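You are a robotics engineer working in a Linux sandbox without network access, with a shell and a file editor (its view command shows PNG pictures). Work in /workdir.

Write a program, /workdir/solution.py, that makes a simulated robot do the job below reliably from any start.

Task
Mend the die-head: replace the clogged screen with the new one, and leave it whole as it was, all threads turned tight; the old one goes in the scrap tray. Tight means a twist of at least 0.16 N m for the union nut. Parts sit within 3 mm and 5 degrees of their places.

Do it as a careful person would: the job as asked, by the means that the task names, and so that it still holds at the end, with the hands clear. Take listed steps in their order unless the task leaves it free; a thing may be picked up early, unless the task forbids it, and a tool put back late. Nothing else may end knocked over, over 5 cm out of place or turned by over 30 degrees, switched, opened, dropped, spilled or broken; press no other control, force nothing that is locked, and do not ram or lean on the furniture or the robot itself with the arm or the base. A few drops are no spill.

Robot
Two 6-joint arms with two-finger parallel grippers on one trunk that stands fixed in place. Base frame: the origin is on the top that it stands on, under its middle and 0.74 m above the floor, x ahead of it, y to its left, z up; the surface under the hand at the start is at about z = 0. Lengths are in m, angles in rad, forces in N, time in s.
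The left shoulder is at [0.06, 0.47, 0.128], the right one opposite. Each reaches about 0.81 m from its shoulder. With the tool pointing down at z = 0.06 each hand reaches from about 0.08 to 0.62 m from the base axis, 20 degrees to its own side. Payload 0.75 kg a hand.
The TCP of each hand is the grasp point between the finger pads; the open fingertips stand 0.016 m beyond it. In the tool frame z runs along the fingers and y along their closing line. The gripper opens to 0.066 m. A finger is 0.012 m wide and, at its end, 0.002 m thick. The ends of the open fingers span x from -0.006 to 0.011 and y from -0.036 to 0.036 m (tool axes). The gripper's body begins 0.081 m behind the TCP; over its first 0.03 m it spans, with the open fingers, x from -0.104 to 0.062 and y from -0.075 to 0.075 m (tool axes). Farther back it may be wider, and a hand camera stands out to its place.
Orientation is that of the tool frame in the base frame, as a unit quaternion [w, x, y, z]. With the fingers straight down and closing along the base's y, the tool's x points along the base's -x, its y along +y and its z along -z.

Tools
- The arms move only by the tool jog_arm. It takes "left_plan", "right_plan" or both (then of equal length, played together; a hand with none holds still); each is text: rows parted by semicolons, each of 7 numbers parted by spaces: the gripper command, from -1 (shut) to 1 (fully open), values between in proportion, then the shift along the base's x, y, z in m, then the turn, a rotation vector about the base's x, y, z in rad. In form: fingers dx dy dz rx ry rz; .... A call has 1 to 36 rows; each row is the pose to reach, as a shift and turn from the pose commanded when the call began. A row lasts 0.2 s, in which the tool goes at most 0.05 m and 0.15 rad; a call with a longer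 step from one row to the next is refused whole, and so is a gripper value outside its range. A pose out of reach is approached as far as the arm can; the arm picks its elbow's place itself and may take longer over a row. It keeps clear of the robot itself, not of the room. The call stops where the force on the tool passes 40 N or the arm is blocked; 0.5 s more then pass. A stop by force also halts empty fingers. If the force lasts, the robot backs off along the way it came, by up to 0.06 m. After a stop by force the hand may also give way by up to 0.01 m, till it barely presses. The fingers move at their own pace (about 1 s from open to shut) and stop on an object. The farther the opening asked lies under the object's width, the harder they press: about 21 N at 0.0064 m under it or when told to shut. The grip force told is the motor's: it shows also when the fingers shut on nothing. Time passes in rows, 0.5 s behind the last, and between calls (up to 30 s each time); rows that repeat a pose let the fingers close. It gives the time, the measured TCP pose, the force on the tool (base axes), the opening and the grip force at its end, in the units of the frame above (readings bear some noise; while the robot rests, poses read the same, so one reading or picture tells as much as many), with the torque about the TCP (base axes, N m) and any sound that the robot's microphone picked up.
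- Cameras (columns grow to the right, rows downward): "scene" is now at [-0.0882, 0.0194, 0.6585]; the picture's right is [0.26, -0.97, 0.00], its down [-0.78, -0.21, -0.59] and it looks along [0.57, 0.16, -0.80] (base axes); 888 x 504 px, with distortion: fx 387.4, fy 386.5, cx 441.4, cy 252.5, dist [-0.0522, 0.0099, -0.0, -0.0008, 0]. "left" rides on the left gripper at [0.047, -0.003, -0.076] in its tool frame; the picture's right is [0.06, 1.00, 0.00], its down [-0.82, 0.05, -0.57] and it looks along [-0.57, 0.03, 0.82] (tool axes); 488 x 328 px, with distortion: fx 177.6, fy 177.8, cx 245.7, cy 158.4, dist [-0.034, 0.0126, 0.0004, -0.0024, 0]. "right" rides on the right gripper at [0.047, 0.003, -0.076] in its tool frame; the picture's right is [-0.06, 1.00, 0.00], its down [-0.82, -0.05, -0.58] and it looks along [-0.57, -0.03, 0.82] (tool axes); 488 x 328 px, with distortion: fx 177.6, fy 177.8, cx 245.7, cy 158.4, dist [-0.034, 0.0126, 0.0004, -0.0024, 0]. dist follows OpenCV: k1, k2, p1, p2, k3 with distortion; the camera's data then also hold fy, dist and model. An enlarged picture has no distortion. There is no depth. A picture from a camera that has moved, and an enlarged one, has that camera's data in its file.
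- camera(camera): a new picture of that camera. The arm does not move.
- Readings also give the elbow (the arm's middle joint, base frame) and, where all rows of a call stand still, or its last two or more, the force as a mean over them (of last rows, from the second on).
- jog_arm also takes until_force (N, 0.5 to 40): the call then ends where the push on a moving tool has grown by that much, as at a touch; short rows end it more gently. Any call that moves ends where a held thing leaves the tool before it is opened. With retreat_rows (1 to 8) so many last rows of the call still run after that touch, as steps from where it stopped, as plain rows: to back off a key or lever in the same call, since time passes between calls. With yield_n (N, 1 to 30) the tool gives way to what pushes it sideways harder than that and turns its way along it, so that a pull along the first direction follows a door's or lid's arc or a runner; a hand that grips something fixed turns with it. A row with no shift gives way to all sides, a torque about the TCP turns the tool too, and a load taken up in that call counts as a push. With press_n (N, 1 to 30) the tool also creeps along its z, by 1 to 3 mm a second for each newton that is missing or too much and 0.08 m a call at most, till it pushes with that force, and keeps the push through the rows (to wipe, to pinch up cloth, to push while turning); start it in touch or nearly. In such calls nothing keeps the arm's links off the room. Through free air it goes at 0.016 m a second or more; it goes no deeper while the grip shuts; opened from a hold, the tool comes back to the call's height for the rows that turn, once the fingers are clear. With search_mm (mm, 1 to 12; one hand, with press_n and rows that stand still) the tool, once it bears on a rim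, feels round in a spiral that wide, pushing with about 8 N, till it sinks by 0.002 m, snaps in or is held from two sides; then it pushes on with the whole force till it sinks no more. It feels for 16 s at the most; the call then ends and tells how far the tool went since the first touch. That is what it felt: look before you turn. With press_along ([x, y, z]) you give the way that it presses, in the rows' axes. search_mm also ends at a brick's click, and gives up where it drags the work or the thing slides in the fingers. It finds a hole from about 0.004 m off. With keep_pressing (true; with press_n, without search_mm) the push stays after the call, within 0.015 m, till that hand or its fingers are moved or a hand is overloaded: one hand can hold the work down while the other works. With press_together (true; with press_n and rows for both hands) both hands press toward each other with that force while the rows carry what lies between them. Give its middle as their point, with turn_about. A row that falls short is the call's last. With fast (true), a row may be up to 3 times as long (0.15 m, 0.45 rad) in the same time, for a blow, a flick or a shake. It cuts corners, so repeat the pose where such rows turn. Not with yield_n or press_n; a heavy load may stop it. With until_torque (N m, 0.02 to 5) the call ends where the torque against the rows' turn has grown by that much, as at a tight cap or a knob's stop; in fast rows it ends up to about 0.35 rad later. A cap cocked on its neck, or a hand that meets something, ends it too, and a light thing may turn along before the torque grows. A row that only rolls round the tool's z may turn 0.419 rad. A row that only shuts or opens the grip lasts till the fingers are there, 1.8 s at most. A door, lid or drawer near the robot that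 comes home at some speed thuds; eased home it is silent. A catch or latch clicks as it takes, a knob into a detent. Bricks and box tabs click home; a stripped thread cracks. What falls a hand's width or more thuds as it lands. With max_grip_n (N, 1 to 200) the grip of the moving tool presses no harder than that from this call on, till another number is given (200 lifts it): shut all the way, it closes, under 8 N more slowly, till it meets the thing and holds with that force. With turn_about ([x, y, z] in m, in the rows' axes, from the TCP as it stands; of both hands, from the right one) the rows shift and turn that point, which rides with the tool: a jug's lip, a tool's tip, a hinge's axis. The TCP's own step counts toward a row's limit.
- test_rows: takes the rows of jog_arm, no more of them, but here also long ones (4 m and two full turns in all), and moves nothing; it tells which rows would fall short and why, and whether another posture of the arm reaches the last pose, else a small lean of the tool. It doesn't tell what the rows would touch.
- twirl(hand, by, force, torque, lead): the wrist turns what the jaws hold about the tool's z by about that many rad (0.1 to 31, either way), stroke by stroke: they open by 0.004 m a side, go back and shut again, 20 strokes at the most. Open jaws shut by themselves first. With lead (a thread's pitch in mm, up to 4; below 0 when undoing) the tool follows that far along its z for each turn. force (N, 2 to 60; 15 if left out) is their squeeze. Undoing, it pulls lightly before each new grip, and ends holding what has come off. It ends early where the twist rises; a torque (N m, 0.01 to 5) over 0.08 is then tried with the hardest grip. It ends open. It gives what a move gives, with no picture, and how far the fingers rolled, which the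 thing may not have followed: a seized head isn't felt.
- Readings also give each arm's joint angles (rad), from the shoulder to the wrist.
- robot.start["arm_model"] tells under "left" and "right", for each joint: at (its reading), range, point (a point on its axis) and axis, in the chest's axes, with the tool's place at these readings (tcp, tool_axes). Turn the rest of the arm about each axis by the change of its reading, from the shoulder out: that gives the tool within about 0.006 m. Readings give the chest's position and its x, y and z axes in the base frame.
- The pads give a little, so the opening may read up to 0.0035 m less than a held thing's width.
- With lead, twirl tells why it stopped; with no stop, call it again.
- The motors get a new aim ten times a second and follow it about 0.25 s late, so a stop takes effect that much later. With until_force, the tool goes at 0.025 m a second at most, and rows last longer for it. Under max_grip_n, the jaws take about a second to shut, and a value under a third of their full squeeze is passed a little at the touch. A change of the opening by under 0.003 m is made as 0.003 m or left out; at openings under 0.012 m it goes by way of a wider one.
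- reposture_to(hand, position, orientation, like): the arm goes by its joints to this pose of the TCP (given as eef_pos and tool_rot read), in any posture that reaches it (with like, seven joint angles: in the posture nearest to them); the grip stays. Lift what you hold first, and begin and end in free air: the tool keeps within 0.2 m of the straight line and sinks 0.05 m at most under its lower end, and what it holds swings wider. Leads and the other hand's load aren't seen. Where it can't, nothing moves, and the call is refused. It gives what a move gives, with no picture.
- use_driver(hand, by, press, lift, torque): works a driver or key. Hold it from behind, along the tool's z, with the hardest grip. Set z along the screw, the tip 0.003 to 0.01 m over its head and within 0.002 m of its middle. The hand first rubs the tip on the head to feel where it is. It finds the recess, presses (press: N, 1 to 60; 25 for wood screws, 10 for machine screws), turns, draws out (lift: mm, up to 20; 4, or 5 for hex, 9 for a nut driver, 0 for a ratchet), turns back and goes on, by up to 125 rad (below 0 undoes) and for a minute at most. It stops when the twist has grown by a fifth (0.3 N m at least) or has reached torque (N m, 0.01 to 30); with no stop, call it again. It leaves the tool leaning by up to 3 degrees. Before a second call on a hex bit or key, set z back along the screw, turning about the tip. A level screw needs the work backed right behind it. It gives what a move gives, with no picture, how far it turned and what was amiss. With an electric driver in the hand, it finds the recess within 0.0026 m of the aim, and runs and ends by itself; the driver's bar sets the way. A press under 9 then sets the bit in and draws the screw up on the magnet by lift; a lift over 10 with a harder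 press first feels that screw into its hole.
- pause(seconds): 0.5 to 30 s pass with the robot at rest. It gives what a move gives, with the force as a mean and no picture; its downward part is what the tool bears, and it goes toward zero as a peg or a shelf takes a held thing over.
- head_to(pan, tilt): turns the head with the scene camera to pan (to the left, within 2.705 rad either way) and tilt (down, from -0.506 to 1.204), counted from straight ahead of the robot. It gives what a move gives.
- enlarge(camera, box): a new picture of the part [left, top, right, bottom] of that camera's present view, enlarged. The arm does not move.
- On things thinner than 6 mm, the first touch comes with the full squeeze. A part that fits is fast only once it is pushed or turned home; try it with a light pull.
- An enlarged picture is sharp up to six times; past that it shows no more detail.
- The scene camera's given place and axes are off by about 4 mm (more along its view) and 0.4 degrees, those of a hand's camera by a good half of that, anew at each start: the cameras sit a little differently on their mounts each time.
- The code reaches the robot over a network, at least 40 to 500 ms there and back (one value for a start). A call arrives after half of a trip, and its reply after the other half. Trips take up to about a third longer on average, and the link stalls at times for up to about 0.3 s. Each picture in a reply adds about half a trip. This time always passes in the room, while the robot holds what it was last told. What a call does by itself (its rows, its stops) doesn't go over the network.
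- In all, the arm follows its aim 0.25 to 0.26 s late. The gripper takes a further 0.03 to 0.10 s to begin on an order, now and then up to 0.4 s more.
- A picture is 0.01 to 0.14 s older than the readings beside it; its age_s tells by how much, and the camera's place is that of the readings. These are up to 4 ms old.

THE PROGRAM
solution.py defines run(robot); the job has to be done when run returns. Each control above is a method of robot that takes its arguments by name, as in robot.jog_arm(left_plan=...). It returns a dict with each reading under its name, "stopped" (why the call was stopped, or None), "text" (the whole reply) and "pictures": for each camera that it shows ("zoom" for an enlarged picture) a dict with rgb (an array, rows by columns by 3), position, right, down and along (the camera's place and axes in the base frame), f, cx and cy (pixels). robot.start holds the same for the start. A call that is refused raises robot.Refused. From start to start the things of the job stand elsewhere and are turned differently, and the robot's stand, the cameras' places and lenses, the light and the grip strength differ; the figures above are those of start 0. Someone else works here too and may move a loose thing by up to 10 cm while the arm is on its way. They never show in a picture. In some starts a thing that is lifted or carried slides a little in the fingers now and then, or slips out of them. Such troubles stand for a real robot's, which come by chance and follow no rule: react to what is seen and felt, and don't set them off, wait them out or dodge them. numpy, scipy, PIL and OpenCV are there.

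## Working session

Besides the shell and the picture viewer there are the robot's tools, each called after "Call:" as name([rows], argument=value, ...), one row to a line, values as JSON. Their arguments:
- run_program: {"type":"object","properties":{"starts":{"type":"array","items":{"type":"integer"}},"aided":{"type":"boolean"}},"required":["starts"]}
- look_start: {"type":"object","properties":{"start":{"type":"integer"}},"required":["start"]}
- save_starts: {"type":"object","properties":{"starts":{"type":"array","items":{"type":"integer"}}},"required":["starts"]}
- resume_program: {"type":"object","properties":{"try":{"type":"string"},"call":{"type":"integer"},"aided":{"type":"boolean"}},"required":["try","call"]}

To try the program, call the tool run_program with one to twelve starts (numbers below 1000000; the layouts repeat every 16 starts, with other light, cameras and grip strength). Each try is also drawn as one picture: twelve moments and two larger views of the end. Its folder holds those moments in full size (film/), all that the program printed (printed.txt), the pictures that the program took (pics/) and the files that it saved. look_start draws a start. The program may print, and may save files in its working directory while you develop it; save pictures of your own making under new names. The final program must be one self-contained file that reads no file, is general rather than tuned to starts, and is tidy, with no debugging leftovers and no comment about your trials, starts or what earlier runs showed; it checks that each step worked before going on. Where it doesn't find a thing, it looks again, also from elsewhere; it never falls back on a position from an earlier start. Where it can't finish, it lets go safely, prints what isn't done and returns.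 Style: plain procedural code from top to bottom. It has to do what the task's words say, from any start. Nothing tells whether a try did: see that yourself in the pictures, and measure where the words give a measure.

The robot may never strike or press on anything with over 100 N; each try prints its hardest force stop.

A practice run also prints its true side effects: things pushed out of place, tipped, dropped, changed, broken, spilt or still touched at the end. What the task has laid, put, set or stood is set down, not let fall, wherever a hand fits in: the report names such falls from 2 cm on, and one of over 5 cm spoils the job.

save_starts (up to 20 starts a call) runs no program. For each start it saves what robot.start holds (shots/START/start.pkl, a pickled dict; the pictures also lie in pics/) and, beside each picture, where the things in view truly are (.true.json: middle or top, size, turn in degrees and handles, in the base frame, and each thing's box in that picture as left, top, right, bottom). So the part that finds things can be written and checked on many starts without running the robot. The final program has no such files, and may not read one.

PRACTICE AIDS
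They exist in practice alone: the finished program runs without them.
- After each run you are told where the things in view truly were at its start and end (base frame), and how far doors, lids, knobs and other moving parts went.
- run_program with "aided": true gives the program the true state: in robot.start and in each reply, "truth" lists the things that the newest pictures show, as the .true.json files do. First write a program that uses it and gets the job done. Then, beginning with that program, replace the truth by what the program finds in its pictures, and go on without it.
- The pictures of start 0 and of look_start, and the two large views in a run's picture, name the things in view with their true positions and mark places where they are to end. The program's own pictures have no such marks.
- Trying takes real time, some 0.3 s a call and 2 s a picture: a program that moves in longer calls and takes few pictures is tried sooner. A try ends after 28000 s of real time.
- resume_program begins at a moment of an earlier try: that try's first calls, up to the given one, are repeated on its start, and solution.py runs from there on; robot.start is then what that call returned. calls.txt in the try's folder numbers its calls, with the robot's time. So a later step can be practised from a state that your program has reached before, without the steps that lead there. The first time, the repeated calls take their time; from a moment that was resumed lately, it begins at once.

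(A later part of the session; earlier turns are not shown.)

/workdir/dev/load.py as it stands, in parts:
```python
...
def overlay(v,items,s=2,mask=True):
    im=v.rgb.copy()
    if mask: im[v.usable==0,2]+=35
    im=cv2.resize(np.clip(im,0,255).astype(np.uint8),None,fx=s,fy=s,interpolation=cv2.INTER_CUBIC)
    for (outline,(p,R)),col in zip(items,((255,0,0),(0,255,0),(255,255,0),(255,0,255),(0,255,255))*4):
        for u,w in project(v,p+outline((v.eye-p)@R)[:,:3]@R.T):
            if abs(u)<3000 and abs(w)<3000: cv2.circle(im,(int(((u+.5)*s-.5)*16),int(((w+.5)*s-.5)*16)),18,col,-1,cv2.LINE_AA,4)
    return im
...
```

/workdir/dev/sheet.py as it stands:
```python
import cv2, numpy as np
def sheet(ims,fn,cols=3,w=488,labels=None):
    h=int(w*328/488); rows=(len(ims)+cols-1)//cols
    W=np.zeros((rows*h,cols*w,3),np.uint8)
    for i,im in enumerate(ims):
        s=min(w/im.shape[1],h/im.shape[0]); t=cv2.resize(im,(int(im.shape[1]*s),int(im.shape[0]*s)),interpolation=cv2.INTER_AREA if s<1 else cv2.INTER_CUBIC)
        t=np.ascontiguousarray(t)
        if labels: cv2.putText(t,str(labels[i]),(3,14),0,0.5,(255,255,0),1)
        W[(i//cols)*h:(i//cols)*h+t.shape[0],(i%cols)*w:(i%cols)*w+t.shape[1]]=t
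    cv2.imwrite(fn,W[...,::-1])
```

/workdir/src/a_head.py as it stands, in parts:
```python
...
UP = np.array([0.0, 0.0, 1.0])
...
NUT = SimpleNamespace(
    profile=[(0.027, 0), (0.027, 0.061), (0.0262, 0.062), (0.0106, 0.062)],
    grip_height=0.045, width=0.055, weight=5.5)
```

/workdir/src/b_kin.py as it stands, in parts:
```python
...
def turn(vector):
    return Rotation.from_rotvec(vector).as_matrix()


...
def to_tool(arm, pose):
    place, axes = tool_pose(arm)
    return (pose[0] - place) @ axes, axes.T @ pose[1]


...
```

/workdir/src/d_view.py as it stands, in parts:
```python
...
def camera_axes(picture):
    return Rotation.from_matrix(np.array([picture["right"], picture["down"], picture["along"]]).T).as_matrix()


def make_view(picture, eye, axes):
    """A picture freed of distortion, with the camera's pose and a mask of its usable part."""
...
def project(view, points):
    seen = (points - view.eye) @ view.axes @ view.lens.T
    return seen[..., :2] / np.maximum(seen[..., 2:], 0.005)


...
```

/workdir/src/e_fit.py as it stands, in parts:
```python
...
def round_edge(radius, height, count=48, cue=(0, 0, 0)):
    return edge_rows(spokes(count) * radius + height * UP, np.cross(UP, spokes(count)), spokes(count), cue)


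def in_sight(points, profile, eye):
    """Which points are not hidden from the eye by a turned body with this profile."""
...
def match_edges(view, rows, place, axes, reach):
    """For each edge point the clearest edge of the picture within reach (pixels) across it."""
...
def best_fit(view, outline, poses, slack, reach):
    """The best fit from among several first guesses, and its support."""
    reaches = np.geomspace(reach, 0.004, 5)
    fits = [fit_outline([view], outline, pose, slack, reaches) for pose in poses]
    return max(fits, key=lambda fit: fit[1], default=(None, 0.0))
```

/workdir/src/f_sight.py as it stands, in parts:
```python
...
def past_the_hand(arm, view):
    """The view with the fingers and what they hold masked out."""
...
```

Call:
run_program(starts=[16,17,18,19,20,21,22,23,24,25,26,27], aided=true)

```text
start 16: the program ran to its end; ended at 13 s after 9 calls; force stops 0; side effects: none; picture: runs/019_start16/film.png
truly, at the start (base frame, m): die head stand middle [0.522, 0.29, 0.02], turned 82.0 degrees; new screen middle [0.583, -0.303, 0.015], turned -24.0 degrees; strand die middle [0.522, 0.29, 0.083], turned 82.0 degrees; union nut middle [0.522, 0.29, 0.053], turned 82.0 degrees; scrap tray top [0.53, -0.018, 0.004], turned -139.0 degrees; die head leaflet middle [0.197, 0.076, 0.133], turned 96.0 degrees; spares tray middle [0.579, -0.27, 0.006], turned 85.0 degrees; scrap tray middle [0.53, -0.018, 0.006], turned -139.0 degrees
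truly, at the end (base frame, m): die head stand middle [0.522, 0.29, 0.02], turned 82.0 degrees; new screen middle [0.583, -0.303, 0.015], turned -24.0 degrees; strand die middle [0.522, 0.29, 0.083], turned 82.0 degrees; union nut middle [0.522, 0.29, 0.053], turned 82.0 degrees; scrap tray top [0.53, -0.018, 0.004], turned -139.0 degrees; spares tray middle [0.579, -0.27, 0.006], turned 85.0 degrees

start 17: the program ran to its end; ended at 12 s after 9 calls; force stops 0; side effects: none; picture: runs/019_start17/film.png
truly, at the start (base frame, m): die head stand middle [0.497, 0.202, 0.02], turned 69.0 degrees; new screen middle [0.608, -0.293, 0.015], turned -160.0 degrees; strand die middle [0.497, 0.202, 0.083], turned 69.0 degrees; union nut middle [0.497, 0.202, 0.053], turned 69.0 degrees; scrap tray top [0.577, -0.031, 0.004], turned 70.0 degrees; die head leaflet middle [0.203, 0.026, 0.133], turned 99.0 degrees; scrap tray middle [0.577, -0.031, 0.006], turned 70.0 degrees; spares tray middle [0.54, -0.261, 0.006], turned 104.0 degrees
truly, at the end (base frame, m): die head stand middle [0.497, 0.202, 0.02], turned 69.0 degrees; new screen middle [0.608, -0.293, 0.015], turned -160.0 degrees; strand die middle [0.497, 0.202, 0.083], turned 69.0 degrees; union nut middle [0.497, 0.202, 0.053], turned 69.0 degrees; scrap tray top [0.577, -0.031, 0.004], turned 70.0 degrees; spares tray middle [0.54, -0.261, 0.006], turned 104.0 degrees

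start 18: the program ran to its end; ended at 12 s after 9 calls; force stops 0; side effects: none; picture: runs/019_start18/film.png
truly, at the start (base frame, m): die head stand middle [0.44, 0.249, 0.02], turned 49.0 degrees; new screen middle [0.438, -0.222, 0.015], turned 7.0 degrees; strand die middle [0.44, 0.249, 0.083], turned 49.0 degrees; union nut middle [0.44, 0.249, 0.053], turned 49.0 degrees; scrap tray top [0.477, 0.007, 0.004], turned -131.0 degrees; die head leaflet middle [0.191, 0.109, 0.133], turned 93.0 degrees; scrap tray middle [0.477, 0.007, 0.006], turned -131.0 degrees; spares tray middle [0.489, -0.246, 0.006], turned 96.0 degrees
truly, at the end (base frame, m): die head stand middle [0.44, 0.249, 0.02], turned 49.0 degrees; new screen middle [0.438, -0.222, 0.015], turned 7.0 degrees; strand die middle [0.44, 0.249, 0.083], turned 49.0 degrees; union nut middle [0.44, 0.249, 0.053], turned 49.0 degrees; scrap tray top [0.477, 0.007, 0.004], turned -131.0 degrees; spares tray middle [0.489, -0.246, 0.006], turned 96.0 degrees

start 19: the program ran to its end; ended at 12 s after 9 calls; force stops 0; side effects: none; picture: runs/019_start19/film.png
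truly, at the start (base frame, m): die head stand middle [0.537, 0.226, 0.02], turned 112.0 degrees; new screen middle [0.627, -0.277, 0.015], turned -18.0 degrees; strand die middle [0.537, 0.226, 0.083], turned 112.0 degrees; union nut middle [0.537, 0.226, 0.053], turned 112.0 degrees; scrap tray top [0.568, 0.01, 0.004], turned -74.0 degrees; die head leaflet middle [0.201, 0.08, 0.133], turned 82.0 degrees; scrap tray middle [0.568, 0.01, 0.006], turned -74.0 degrees; spares tray middle [0.548, -0.233, 0.006], turned 96.0 degrees
truly, at the end (base frame, m): die head stand middle [0.537, 0.226, 0.02], turned 112.0 degrees; new screen middle [0.627, -0.277, 0.015], turned -18.0 degrees; strand die middle [0.537, 0.226, 0.083], turned 112.0 degrees; union nut middle [0.537, 0.226, 0.053], turned 112.0 degrees; scrap tray top [0.568, 0.01, 0.004], turned -74.0 degrees; spares tray middle [0.548, -0.233, 0.006], turned 96.0 degrees

start 20: the program ran to its end; ended at 13 s after 9 calls; force stops 0; side effects: none; picture: runs/019_start20/film.png
truly, at the start (base frame, m): die head stand middle [0.557, 0.259, 0.02], turned 72.0 degrees; new screen middle [0.565, -0.187, 0.015], turned -78.0 degrees; strand die middle [0.557, 0.259, 0.083], turned 72.0 degrees; union nut middle [0.557, 0.259, 0.053], turned 72.0 degrees; scrap tray top [0.574, 0.019, 0.004], turned 143.0 degrees; die head leaflet middle [0.206, 0.019, 0.133], turned 93.0 degrees; scrap tray middle [0.574, 0.019, 0.006], turned 143.0 degrees; spares tray middle [0.515, -0.248, 0.006], turned 93.0 degrees
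truly, at the end (base frame, m): die head stand middle [0.557, 0.259, 0.02], turned 72.0 degrees; new screen middle [0.565, -0.187, 0.015], turned -78.0 degrees; strand die middle [0.557, 0.259, 0.083], turned 72.0 degrees; union nut middle [0.557, 0.259, 0.053], turned 72.0 degrees; scrap tray top [0.574, 0.019, 0.004], turned 143.0 degrees; spares tray middle [0.515, -0.248, 0.006], turned 93.0 degrees

start 21: the program ran to its end; ended at 11 s after 9 calls; force stops 0; side effects: none; picture: runs/019_start21/film.png
truly, at the start (base frame, m): die head stand middle [0.566, 0.267, 0.02], turned 119.0 degrees; new screen middle [0.535, -0.197, 0.015], turned 68.0 degrees; strand die middle [0.566, 0.267, 0.083], turned 119.0 degrees; union nut middle [0.566, 0.267, 0.053], turned 119.0 degrees; scrap tray top [0.541, 0.013, 0.004], turned 115.0 degrees; die head leaflet middle [0.215, 0.103, 0.133], turned 99.0 degrees; scrap tray middle [0.541, 0.013, 0.006], turned 115.0 degrees; spares tray middle [0.488, -0.257, 0.006], turned 110.0 degrees
truly, at the end (base frame, m): die head stand middle [0.566, 0.267, 0.02], turned 119.0 degrees; new screen middle [0.535, -0.197, 0.015], turned 68.0 degrees; strand die middle [0.566, 0.267, 0.083], turned 119.0 degrees; union nut middle [0.566, 0.267, 0.053], turned 119.0 degrees; scrap tray top [0.541, 0.013, 0.004], turned 115.0 degrees; spares tray middle [0.488, -0.257, 0.006], turned 110.0 degrees

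start 22: the program ran to its end; ended at 14 s after 9 calls; force stops 0; side effects: none; picture: runs/019_start22/film.png
truly, at the start (base frame, m): die head stand middle [0.451, 0.231, 0.02], turned 114.0 degrees; new screen middle [0.497, -0.313, 0.015], turned -97.0 degrees; strand die middle [0.451, 0.231, 0.083], turned 114.0 degrees; union nut middle [0.451, 0.231, 0.053], turned 114.0 degrees; scrap tray top [0.546, -0.035, 0.004], turned 88.0 degrees; die head leaflet middle [0.193, -0.046, 0.133], turned 84.0 degrees; scrap tray middle [0.546, -0.035, 0.006], turned 88.0 degrees; spares tray middle [0.504, -0.271, 0.006], turned 123.0 degrees
truly, at the end (base frame, m): die head stand middle [0.451, 0.231, 0.02], turned 114.0 degrees; new screen middle [0.497, -0.313, 0.015], turned -97.0 degrees; strand die middle [0.451, 0.231, 0.083], turned 114.0 degrees; union nut middle [0.451, 0.231, 0.053], turned 114.0 degrees; scrap tray top [0.546, -0.035, 0.004], turned 88.0 degrees; spares tray middle [0.504, -0.271, 0.006], turned 123.0 degrees

start 23: the program ran to its end; ended at 13 s after 9 calls; force stops 0; side effects: none; picture: runs/019_start23/film.png
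truly, at the start (base frame, m): die head stand middle [0.464, 0.301, 0.02], turned 119.0 degrees; new screen middle [0.558, -0.224, 0.015], turned -93.0 degrees; strand die middle [0.464, 0.301, 0.083], turned 119.0 degrees; union nut middle [0.464, 0.301, 0.053], turned 119.0 degrees; scrap tray top [0.45, 0.044, 0.004], turned 87.0 degrees; die head leaflet middle [0.208, 0.106, 0.133], turned 86.0 degrees; spares tray middle [0.494, -0.17, 0.006], turned 71.0 degrees
truly, at the end (base frame, m): die head stand middle [0.464, 0.301, 0.02], turned 119.0 degrees; new screen middle [0.558, -0.224, 0.015], turned -93.0 degrees; strand die middle [0.464, 0.301, 0.083], turned 119.0 degrees; union nut middle [0.464, 0.301, 0.053], turned 119.0 degrees; scrap tray top [0.45, 0.044, 0.004], turned 87.0 degrees

start 24: the program ran to its end; ended at 14 s after 9 calls; force stops 0; side effects: none; picture: runs/019_start24/film.png
truly, at the start (base frame, m): die head stand middle [0.451, 0.244, 0.02], turned 89.0 degrees; new screen middle [0.57, -0.236, 0.015], turned -62.0 degrees; strand die middle [0.451, 0.244, 0.083], turned 89.0 degrees; union nut middle [0.451, 0.244, 0.053], turned 89.0 degrees; scrap tray top [0.515, 0.027, 0.004], turned -104.0 degrees; die head leaflet middle [0.224, 0.069, 0.133], turned 101.0 degrees; scrap tray middle [0.515, 0.027, 0.006], turned -104.0 degrees; spares tray middle [0.532, -0.282, 0.006], turned 113.0 degrees
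truly, at the end (base frame, m): die head stand middle [0.451, 0.244, 0.02], turned 89.0 degrees; new screen middle [0.57, -0.236, 0.015], turned -62.0 degrees; strand die middle [0.451, 0.244, 0.083], turned 89.0 degrees; union nut middle [0.451, 0.244, 0.053], turned 89.0 degrees; scrap tray top [0.515, 0.027, 0.004], turned -104.0 degrees; spares tray middle [0.532, -0.282, 0.006], turned 113.0 degrees

start 25: the program ran to its end; ended at 13 s after 9 calls; force stops 0; side effects: none; picture: runs/019_start25/film.png
truly, at the start (base frame, m): die head stand middle [0.422, 0.257, 0.02], turned 86.0 degrees; new screen middle [0.512, -0.3, 0.015], turned -87.0 degrees; strand die middle [0.422, 0.257, 0.083], turned 86.0 degrees; union nut middle [0.422, 0.257, 0.053], turned 86.0 degrees; scrap tray top [0.496, 0.015, 0.004], turned 159.0 degrees; die head leaflet middle [0.208, 0.015, 0.133], turned 89.0 degrees; scrap tray middle [0.496, 0.015, 0.006], turned 159.0 degrees; spares tray middle [0.535, -0.273, 0.006], turned 81.0 degrees
truly, at the end (base frame, m): die head stand middle [0.422, 0.257, 0.02], turned 86.0 degrees; new screen middle [0.512, -0.3, 0.015], turned -87.0 degrees; strand die middle [0.422, 0.257, 0.083], turned 86.0 degrees; union nut middle [0.422, 0.257, 0.053], turned 86.0 degrees; scrap tray top [0.496, 0.015, 0.004], turned 159.0 degrees; spares tray middle [0.535, -0.273, 0.006], turned 81.0 degrees

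start 26: the program ran to its end; ended at 13 s after 9 calls; force stops 0; side effects: none; picture: runs/019_start26/film.png
truly, at the start (base frame, m): die head stand middle [0.416, 0.205, 0.02], turned 113.0 degrees; new screen middle [0.417, -0.283, 0.015], turned 3.0 degrees; strand die middle [0.416, 0.205, 0.083], turned 113.0 degrees; union nut middle [0.416, 0.205, 0.053], turned 113.0 degrees; scrap tray top [0.528, -0.019, 0.004], turned 68.0 degrees; die head leaflet middle [0.158, -0.061, 0.133], turned 90.0 degrees; scrap tray middle [0.528, -0.019, 0.006], turned 68.0 degrees; spares tray middle [0.471, -0.306, 0.006], turned 99.0 degrees
truly, at the end (base frame, m): die head stand middle [0.416, 0.205, 0.02], turned 113.0 degrees; new screen middle [0.417, -0.283, 0.015], turned 3.0 degrees; strand die middle [0.416, 0.205, 0.083], turned 113.0 degrees; union nut middle [0.416, 0.205, 0.053], turned 113.0 degrees; scrap tray top [0.528, -0.019, 0.004], turned 68.0 degrees; spares tray middle [0.471, -0.306, 0.006], turned 99.0 degrees

start 27: the program ran to its end; ended at 13 s after 9 calls; force stops 0; side effects: none; picture: runs/019_start27/film.png
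truly, at the start (base frame, m): die head stand middle [0.468, 0.244, 0.02], turned 125.0 degrees; new screen middle [0.572, -0.274, 0.015], turned 111.0 degrees; strand die middle [0.468, 0.244, 0.083], turned 125.0 degrees; union nut middle [0.468, 0.244, 0.053], turned 125.0 degrees; scrap tray top [0.493, -0.012, 0.004], turned 165.0 degrees; die head leaflet middle [0.191, 0.014, 0.133], turned 92.0 degrees; scrap tray middle [0.493, -0.012, 0.006], turned 165.0 degrees
truly, at the end (base frame, m): die head stand middle [0.468, 0.244, 0.02], turned 125.0 degrees; new screen middle [0.572, -0.274, 0.015], turned 111.0 degrees; strand die middle [0.468, 0.244, 0.083], turned 125.0 degrees; union nut middle [0.468, 0.244, 0.053], turned 125.0 degrees; scrap tray top [0.493, -0.012, 0.004], turned 165.0 degrees
```

Call:
run_program(starts=[28,29,30,31,45,61], aided=true)

```text
start 28: the program ran to its end; ended at 13 s after 9 calls; force stops 0; side effects: none; picture: runs/020_start28/film.png
truly, at the start (base frame, m): die head stand middle [0.494, 0.258, 0.02], turned 122.0 degrees; new screen middle [0.445, -0.255, 0.015], turned 20.0 degrees; strand die middle [0.494, 0.258, 0.083], turned 122.0 degrees; union nut middle [0.494, 0.258, 0.053], turned 122.0 degrees; scrap tray top [0.515, -0.002, 0.004], turned -149.0 degrees; die head leaflet middle [0.217, -0.044, 0.133], turned 100.0 degrees; scrap tray middle [0.515, -0.002, 0.006], turned -149.0 degrees; spares tray middle [0.528, -0.263, 0.006], turned 109.0 degrees
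truly, at the end (base frame, m): die head stand middle [0.494, 0.258, 0.02], turned 122.0 degrees; new screen middle [0.445, -0.255, 0.015], turned 20.0 degrees; strand die middle [0.494, 0.258, 0.083], turned 122.0 degrees; union nut middle [0.494, 0.258, 0.053], turned 122.0 degrees; scrap tray top [0.515, -0.002, 0.004], turned -149.0 degrees; spares tray middle [0.528, -0.263, 0.006], turned 109.0 degrees

start 29: the program ran to its end; ended at 12 s after 9 calls; force stops 0; side effects: none; picture: runs/020_start29/film.png
truly, at the start (base frame, m): die head stand middle [0.067, 0.247, 0.02], turned 90.0 degrees; new screen middle [0.062, -0.144, 0.015], turned -104.0 degrees; strand die middle [0.067, 0.247, 0.083], turned 90.0 degrees; union nut middle [0.067, 0.247, 0.053], turned 90.0 degrees; scrap tray top [0.183, 0.058, 0.004], turned -92.0 degrees; scrap tray middle [0.183, 0.058, 0.006], turned -92.0 degrees
truly, at the end (base frame, m): die head stand middle [0.067, 0.247, 0.02], turned 90.0 degrees; new screen middle [0.062, -0.144, 0.015], turned -104.0 degrees; strand die middle [0.067, 0.247, 0.083], turned 90.0 degrees; union nut middle [0.067, 0.247, 0.053], turned 90.0 degrees; scrap tray top [0.183, 0.058, 0.004], turned -92.0 degrees

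start 30: the program ran to its end; ended at 16 s after 9 calls; force stops 0; side effects: none; picture: runs/020_start30/film.png
truly, at the start (base frame, m): die head stand middle [0.48, 0.271, 0.02], turned 93.0 degrees; new screen middle [0.43, -0.204, 0.015], turned 80.0 degrees; strand die middle [0.48, 0.271, 0.083], turned 93.0 degrees; union nut middle [0.48, 0.271, 0.053], turned 93.0 degrees; scrap tray top [0.461, 0.039, 0.004], turned -135.0 degrees; die head leaflet middle [0.198, 0.047, 0.133], turned 88.0 degrees; scrap tray middle [0.461, 0.039, 0.006], turned -135.0 degrees; spares tray middle [0.501, -0.249, 0.006], turned 101.0 degrees
truly, at the end (base frame, m): die head stand middle [0.48, 0.271, 0.02], turned 93.0 degrees; new screen middle [0.43, -0.204, 0.015], turned 80.0 degrees; strand die middle [0.48, 0.271, 0.083], turned 93.0 degrees; union nut middle [0.48, 0.271, 0.053], turned 93.0 degrees; scrap tray top [0.461, 0.039, 0.004], turned -135.0 degrees; spares tray middle [0.501, -0.249, 0.006], turned 101.0 degrees

start 31: the program ran to its end; ended at 15 s after 9 calls; force stops 0; side effects: none; picture: runs/020_start31/film.png
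truly, at the start (base frame, m): die head stand middle [0.484, 0.22, 0.02], turned 87.0 degrees; new screen middle [0.422, -0.235, 0.015], turned -39.0 degrees; strand die middle [0.484, 0.22, 0.083], turned 87.0 degrees; union nut middle [0.484, 0.22, 0.053], turned 87.0 degrees; scrap tray top [0.485, -0.002, 0.004], turned -125.0 degrees; die head leaflet middle [0.187, -0.004, 0.133], turned 92.0 degrees; scrap tray middle [0.485, -0.002, 0.006], turned -125.0 degrees; spares tray middle [0.483, -0.286, 0.006], turned 82.0 degrees
truly, at the end (base frame, m): die head stand middle [0.484, 0.22, 0.02], turned 87.0 degrees; new screen middle [0.422, -0.235, 0.015], turned -39.0 degrees; strand die middle [0.484, 0.22, 0.083], turned 87.0 degrees; union nut middle [0.484, 0.22, 0.053], turned 87.0 degrees; scrap tray top [0.485, -0.002, 0.004], turned -125.0 degrees; spares tray middle [0.483, -0.286, 0.006], turned 82.0 degrees

start 45: the program ran to its end; ended at 11 s after 9 calls; force stops 0; side effects: none; picture: runs/020_start45/film.png
truly, at the start (base frame, m): die head stand middle [0.067, 0.247, 0.02], turned 90.0 degrees; new screen middle [0.062, -0.144, 0.015], turned -104.0 degrees; strand die middle [0.067, 0.247, 0.083], turned 90.0 degrees; union nut middle [0.067, 0.247, 0.053], turned 90.0 degrees; scrap tray top [0.183, 0.058, 0.004], turned -92.0 degrees; scrap tray middle [0.183, 0.058, 0.006], turned -92.0 degrees
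truly, at the end (base frame, m): die head stand middle [0.067, 0.247, 0.02], turned 90.0 degrees; new screen middle [0.062, -0.144, 0.015], turned -104.0 degrees; strand die middle [0.067, 0.247, 0.083], turned 90.0 degrees; union nut middle [0.067, 0.247, 0.053], turned 90.0 degrees; scrap tray top [0.183, 0.058, 0.004], turned -92.0 degrees

start 61: the program ran to its end; ended at 9 s after 9 calls; force stops 0; side effects: none; picture: runs/020_start61/film.png
truly, at the start (base frame, m): die head stand middle [0.067, 0.247, 0.02], turned 90.0 degrees; new screen middle [0.062, -0.144, 0.015], turned -104.0 degrees; strand die middle [0.067, 0.247, 0.083], turned 90.0 degrees; union nut middle [0.067, 0.247, 0.053], turned 90.0 degrees; scrap tray top [0.183, 0.058, 0.004], turned -92.0 degrees
truly, at the end (base frame, m): die head stand middle [0.067, 0.247, 0.02], turned 90.0 degrees; new screen middle [0.062, -0.144, 0.015], turned -104.0 degrees; strand die middle [0.067, 0.247, 0.083], turned 90.0 degrees; union nut middle [0.067, 0.247, 0.053], turned 90.0 degrees; scrap tray top [0.183, 0.058, 0.004], turned -92.0 degrees
```

```bash
cd /workdir; grep -h "fingers\|!!" runs/01[78]*/notes.txt | cut -c1-100 | paste - -
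```

```text
grep: runs/01[78]*/notes.txt: No such file or directory
```

```bash
cd /workdir && grep -h "fingers\|!!" runs/019*/notes.txt runs/020*/notes.txt | cut -c1-100 | paste - -; cat >> dev/load.py <<'E'
def surveys():
    return {int(f.split('start')[1].split('/')[0]):pickle.load(open(f,'rb')) for f in sorted(glob.glob('runs/019*/out.pkl')+glob.glob('runs/020*/out.pkl'))}
def sview(pic): return make_view(pic,np.array(pic['position']),camera_axes(pic))
E
python3 - <<'E'
exec(open('dev/load.py').read())
S=surveys(); ims=[]
for n in (26,21,23,29):
    v=sview(S[n]['scene']); im=np.clip(v.rgb,0,255).astype(np.uint8).copy()
    t=S[n]['truth'].get('die head leaflet')
    if t:
        R=turn(np.radians(t['yaw']-90)*UP); c=np.r_[t['centre'][:2],0]
        for P in ([[.096,.21,0.003],[.096,-.21,0.003],[-.055,-.21,.265],[-.055,.21,.265]],[[.096,.168,.002],[.096,-.168,.002],[-.096,-.168,.002],[-.096,.168,.002]]):
            cv2.polylines(im,[(project(v,c+np.array(P)@R.T)*16).astype(np.int32)],True,(255,0,0),1,cv2.LINE_AA,4)
    ims.append(im)
sheet(ims,'my/a.png',2,888)
E
```

```text
[3] fingers left [-0.5 -2.8 -2.6] 0.92	[6] fingers right [-2.2  1.2 -0.4] 0.89
[3] fingers left [ 1.  -1.  -2.4] 1.0	[6] fingers right [-5.9  0.4  5.1] 0.93
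[3] fingers left [ 0.8  0.6 -0.8] 0.93	[6] fingers right [ 0.1 -1.5 -6. ] 0.92
[3] fingers left [ 2.1  0.3 -3.6] 0.96	[6] fingers right [-1.7 -1.5  2.5] 0.94
[3] fingers left [-0.   1.9 -2.2] 1.0	[6] fingers right [0.3 0.3 2. ] 0.93
[3] fingers left [-2.9  0.5  1.8] 1.0	[6] fingers right [-0.4 -2.3 -0.5] 0.83
[3] fingers left [-0.3  0.6  0.3] 0.93	[6] fingers right [-2.5  0.6  0.6] 0.92
[3] fingers left [ 0.9 -0.7 -3.3] 0.9	[6] fingers right [-0.7  0.9  1.6] 0.7
[3] fingers left [-0.  -1.  -2.2] 1.0	[6] fingers right [-1.2  1.8  3. ] 0.87
[3] fingers left [ 2.4  0.9 -0.6] 0.91	[6] fingers right [ 1.9  0.6 -1.5] 0.84
[3] fingers left [-1.9 -1.5  1.7] 0.97	[6] fingers right [ 1.3 -1.7  0.2] 0.9
[3] fingers left [-2.4 -2.6  3.1] 0.97	[6] fingers right [-2.8 -0.2  2.3] 0.81
[3] fingers left [ 0.8 -1.8 -0.7] 0.94	[6] fingers right [ 2.2 -1.   0.7] 0.88
[3] fingers left [-2.8 -4.  -3.8] 0.95	[6] fingers right [-1.3 -1.7  0.9] 0.98
[3] fingers left [ 2.1  1.8 -2.3] 1.0	[6] fingers right [-1.7  2.   4.2] 0.8
[3] fingers left [-0.3 -3.4 -0.8] 0.99	[6] fingers right [1.  0.  2.5] 0.92
[3] fingers left [ 2.5 -0.6 -2.2] 0.94	[6] fingers right [ 0.9  1.4 -2.6] 0.8
[3] fingers left [ 0.1 -4.5 -1.2] 0.99	[6] fingers right [ 1.5 -0.9 -0.3] 0.93
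```

View /workdir/my/a.png

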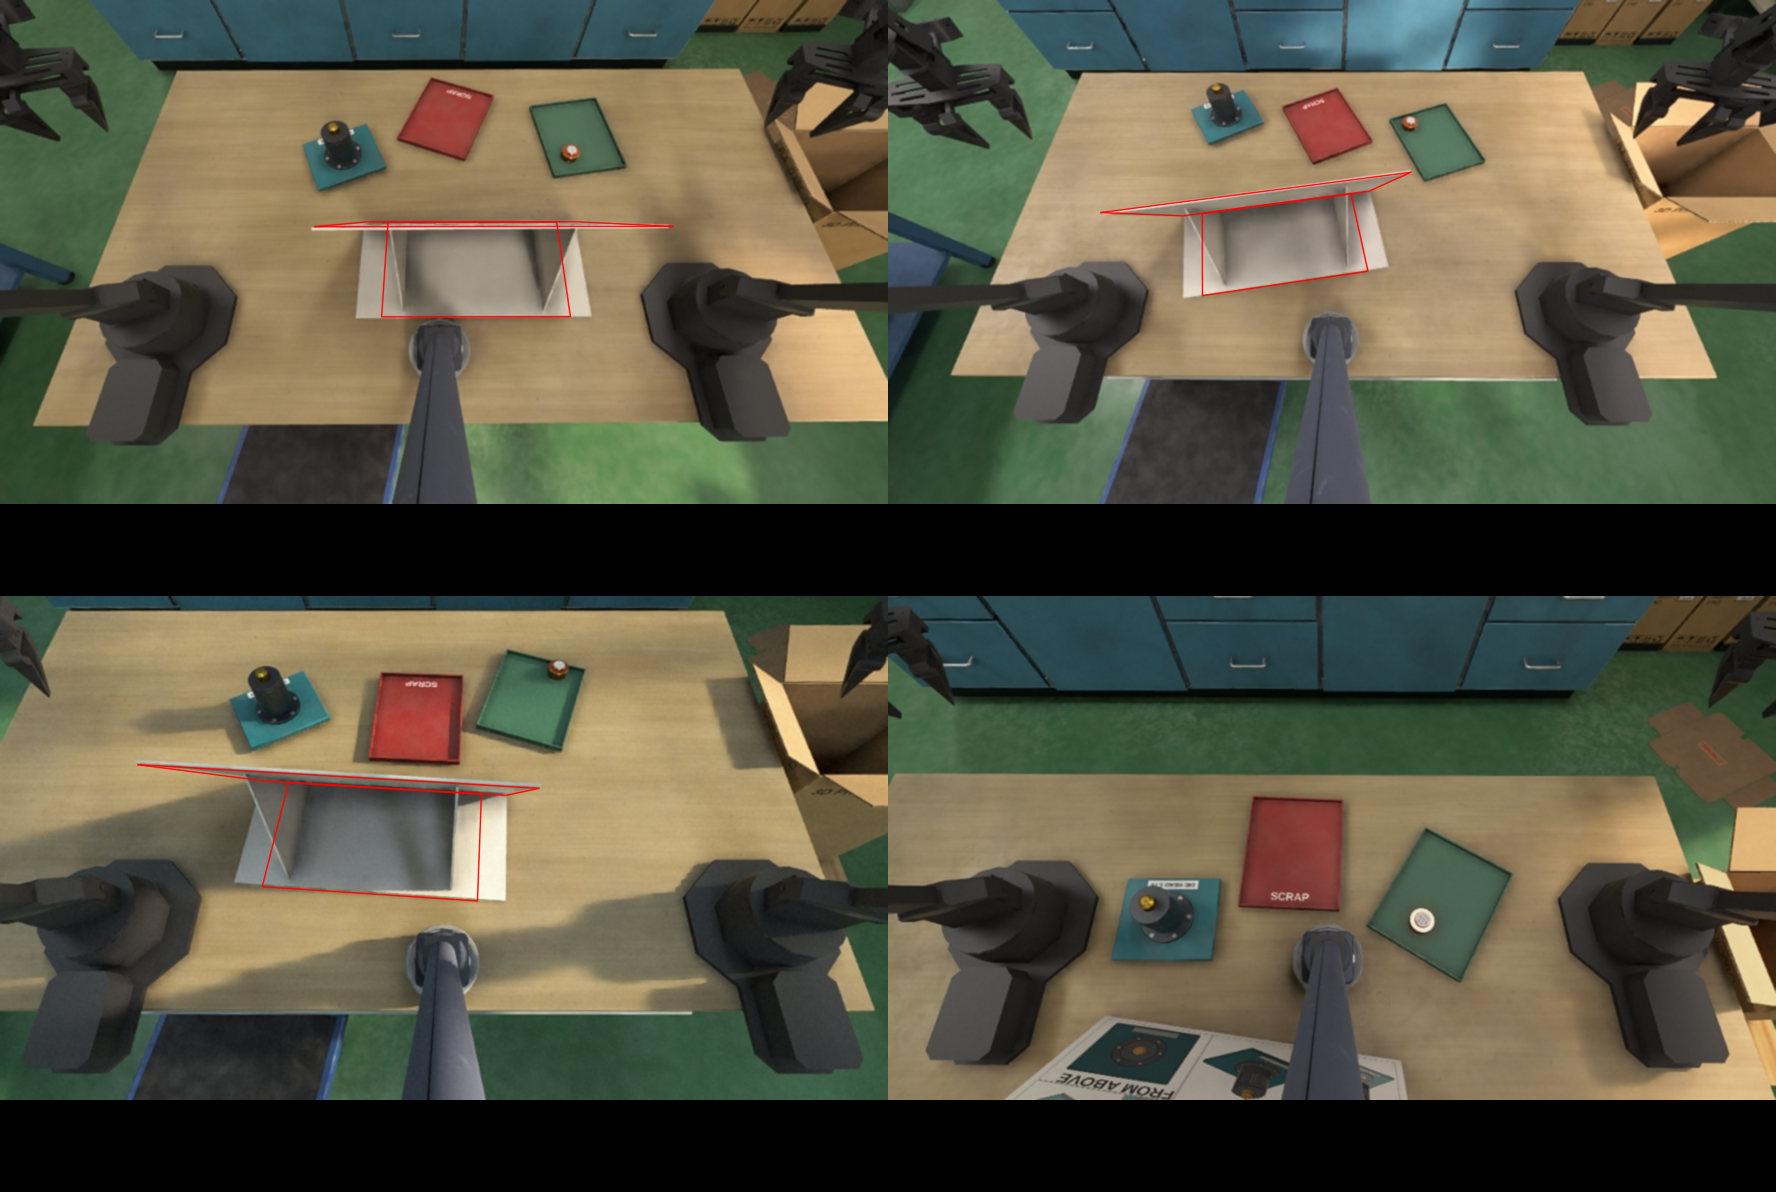

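```bash
cd /workdir && cat >> dev/load.py <<'E'
def hview(l): return make_view(l['pic'],l['arm'].eye,l['arm'].eye_axes)
def logs(r): return pickle.load(open(f'runs/{r}/log.pkl','rb'))
E
cat > dev/t3.py <<'E'
exec(open('dev/load.py').read())
from scipy.optimize import least_squares
np.set_printoptions(precision=2)
L=[(l,.022) for l in logs('016_start2')[:6]]+[(logs('014_start2')[-1],.030),(logs('015_start2')[0],.030),(logs('015_start2')[-1],.022)]
F=[]
for l,z in L:
    a=l['arm']; v=hview(l); P=to_tool(a,(np.array([.438,.2535,0]),turn(np.radians(49)*UP)))
    a.held=SimpleNamespace(shape=NUT); a.hold=(P[0]+z*P[1][:,2],P[1])
    P,s=best_fit(past_the_hand(a,v),stand_outline,[P],[.01]*3+[.02,.02,.1],.04); F.append((v,(P[0]+z*P[1][:,2],P[1]))); print('%.2f'%s,end=' ')
for r,z in ((.027,0),(.0275,0),(.027,.061),(.0275,.061),(.0262,.062),(.0267,.062),(.0106,.062),(.011,.062),(.0275,.055)):
    M=[]
    for v,(p,R) in F:
        rows=round_edge(r,z,96); rows=rows[in_sight(rows[:,:3],NUT.profile,(v.eye-p)@R)]; M.append(match_edges(v,rows,p,R,3.) if len(rows) else None)
    def res(x): return np.concatenate([((project(v,p+(m[0]*[x[0]/r,x[0]/r,0]+z*UP)@R.T)-m[1])*m[2]).sum(1)[m[3]>.5] for (v,(p,R)),m in zip(F,M) if m])
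    s=least_squares(res,[r],loss='cauchy',f_scale=.4); print(r,z,s.x*1e3,'%.2f'%np.median(abs(s.fun)),len(s.fun))
NUT.profile=[(.0275,0),(.0275,.0612),(.0267,.062),(.011,.062)]
sheet([overlay(v,[(partial(part_outline,NUT),P)]) for v,P in (F[2],F[4],F[6],F[7])],'my/a.png',2,900)
TT=pickle.load(open('dev/layouts.pkl','rb'))
for n,T in TT.items():
    if 'spares tray' in T:
        d=(np.array(T['new screen']['centre'])-T['spares tray']['centre'])@turn(np.radians(T['spares tray']['yaw'])*UP); print(n,d[:2]*1e3,end='; ')
E
python3 dev/t3.py
```

```text
0.99 0.99 1.00 0.98 1.00 0.97 0.99 0.91 1.00 0.027 0 [27.42] 0.19 276
0.0275 0 [27.45] 0.21 312
0.027 0.061 [27.51] 0.52 813
0.0275 0.061 [27.57] 0.50 832
0.0262 0.062 [27.] 0.36 734
0.0267 0.062 [27.1] 0.40 820
0.0106 0.062 [10.88] 0.82 787
0.011 0.062 [10.94] 0.78 799
0.0275 0.055 [27.78] 1.32 331
0 [-32.53  -6.86]; 1 [-47.5  -58.24]; 2 [29.2  48.21]; 3 [-51.13 -75.07]; 4 [ 58.3  -53.12]; 5 [ 40.31 -64.69]; 6 [-31.41  28.75]; 7 [-30.22 -78.09]; 8 [ 27.5  -52.95]; 9 [-30.27  18.49]; 10 [31.16 49.74]; 12 [34.59 75.87]; 14 [57.72 61.11]; 15 [42.01 67.5 ]; 
```

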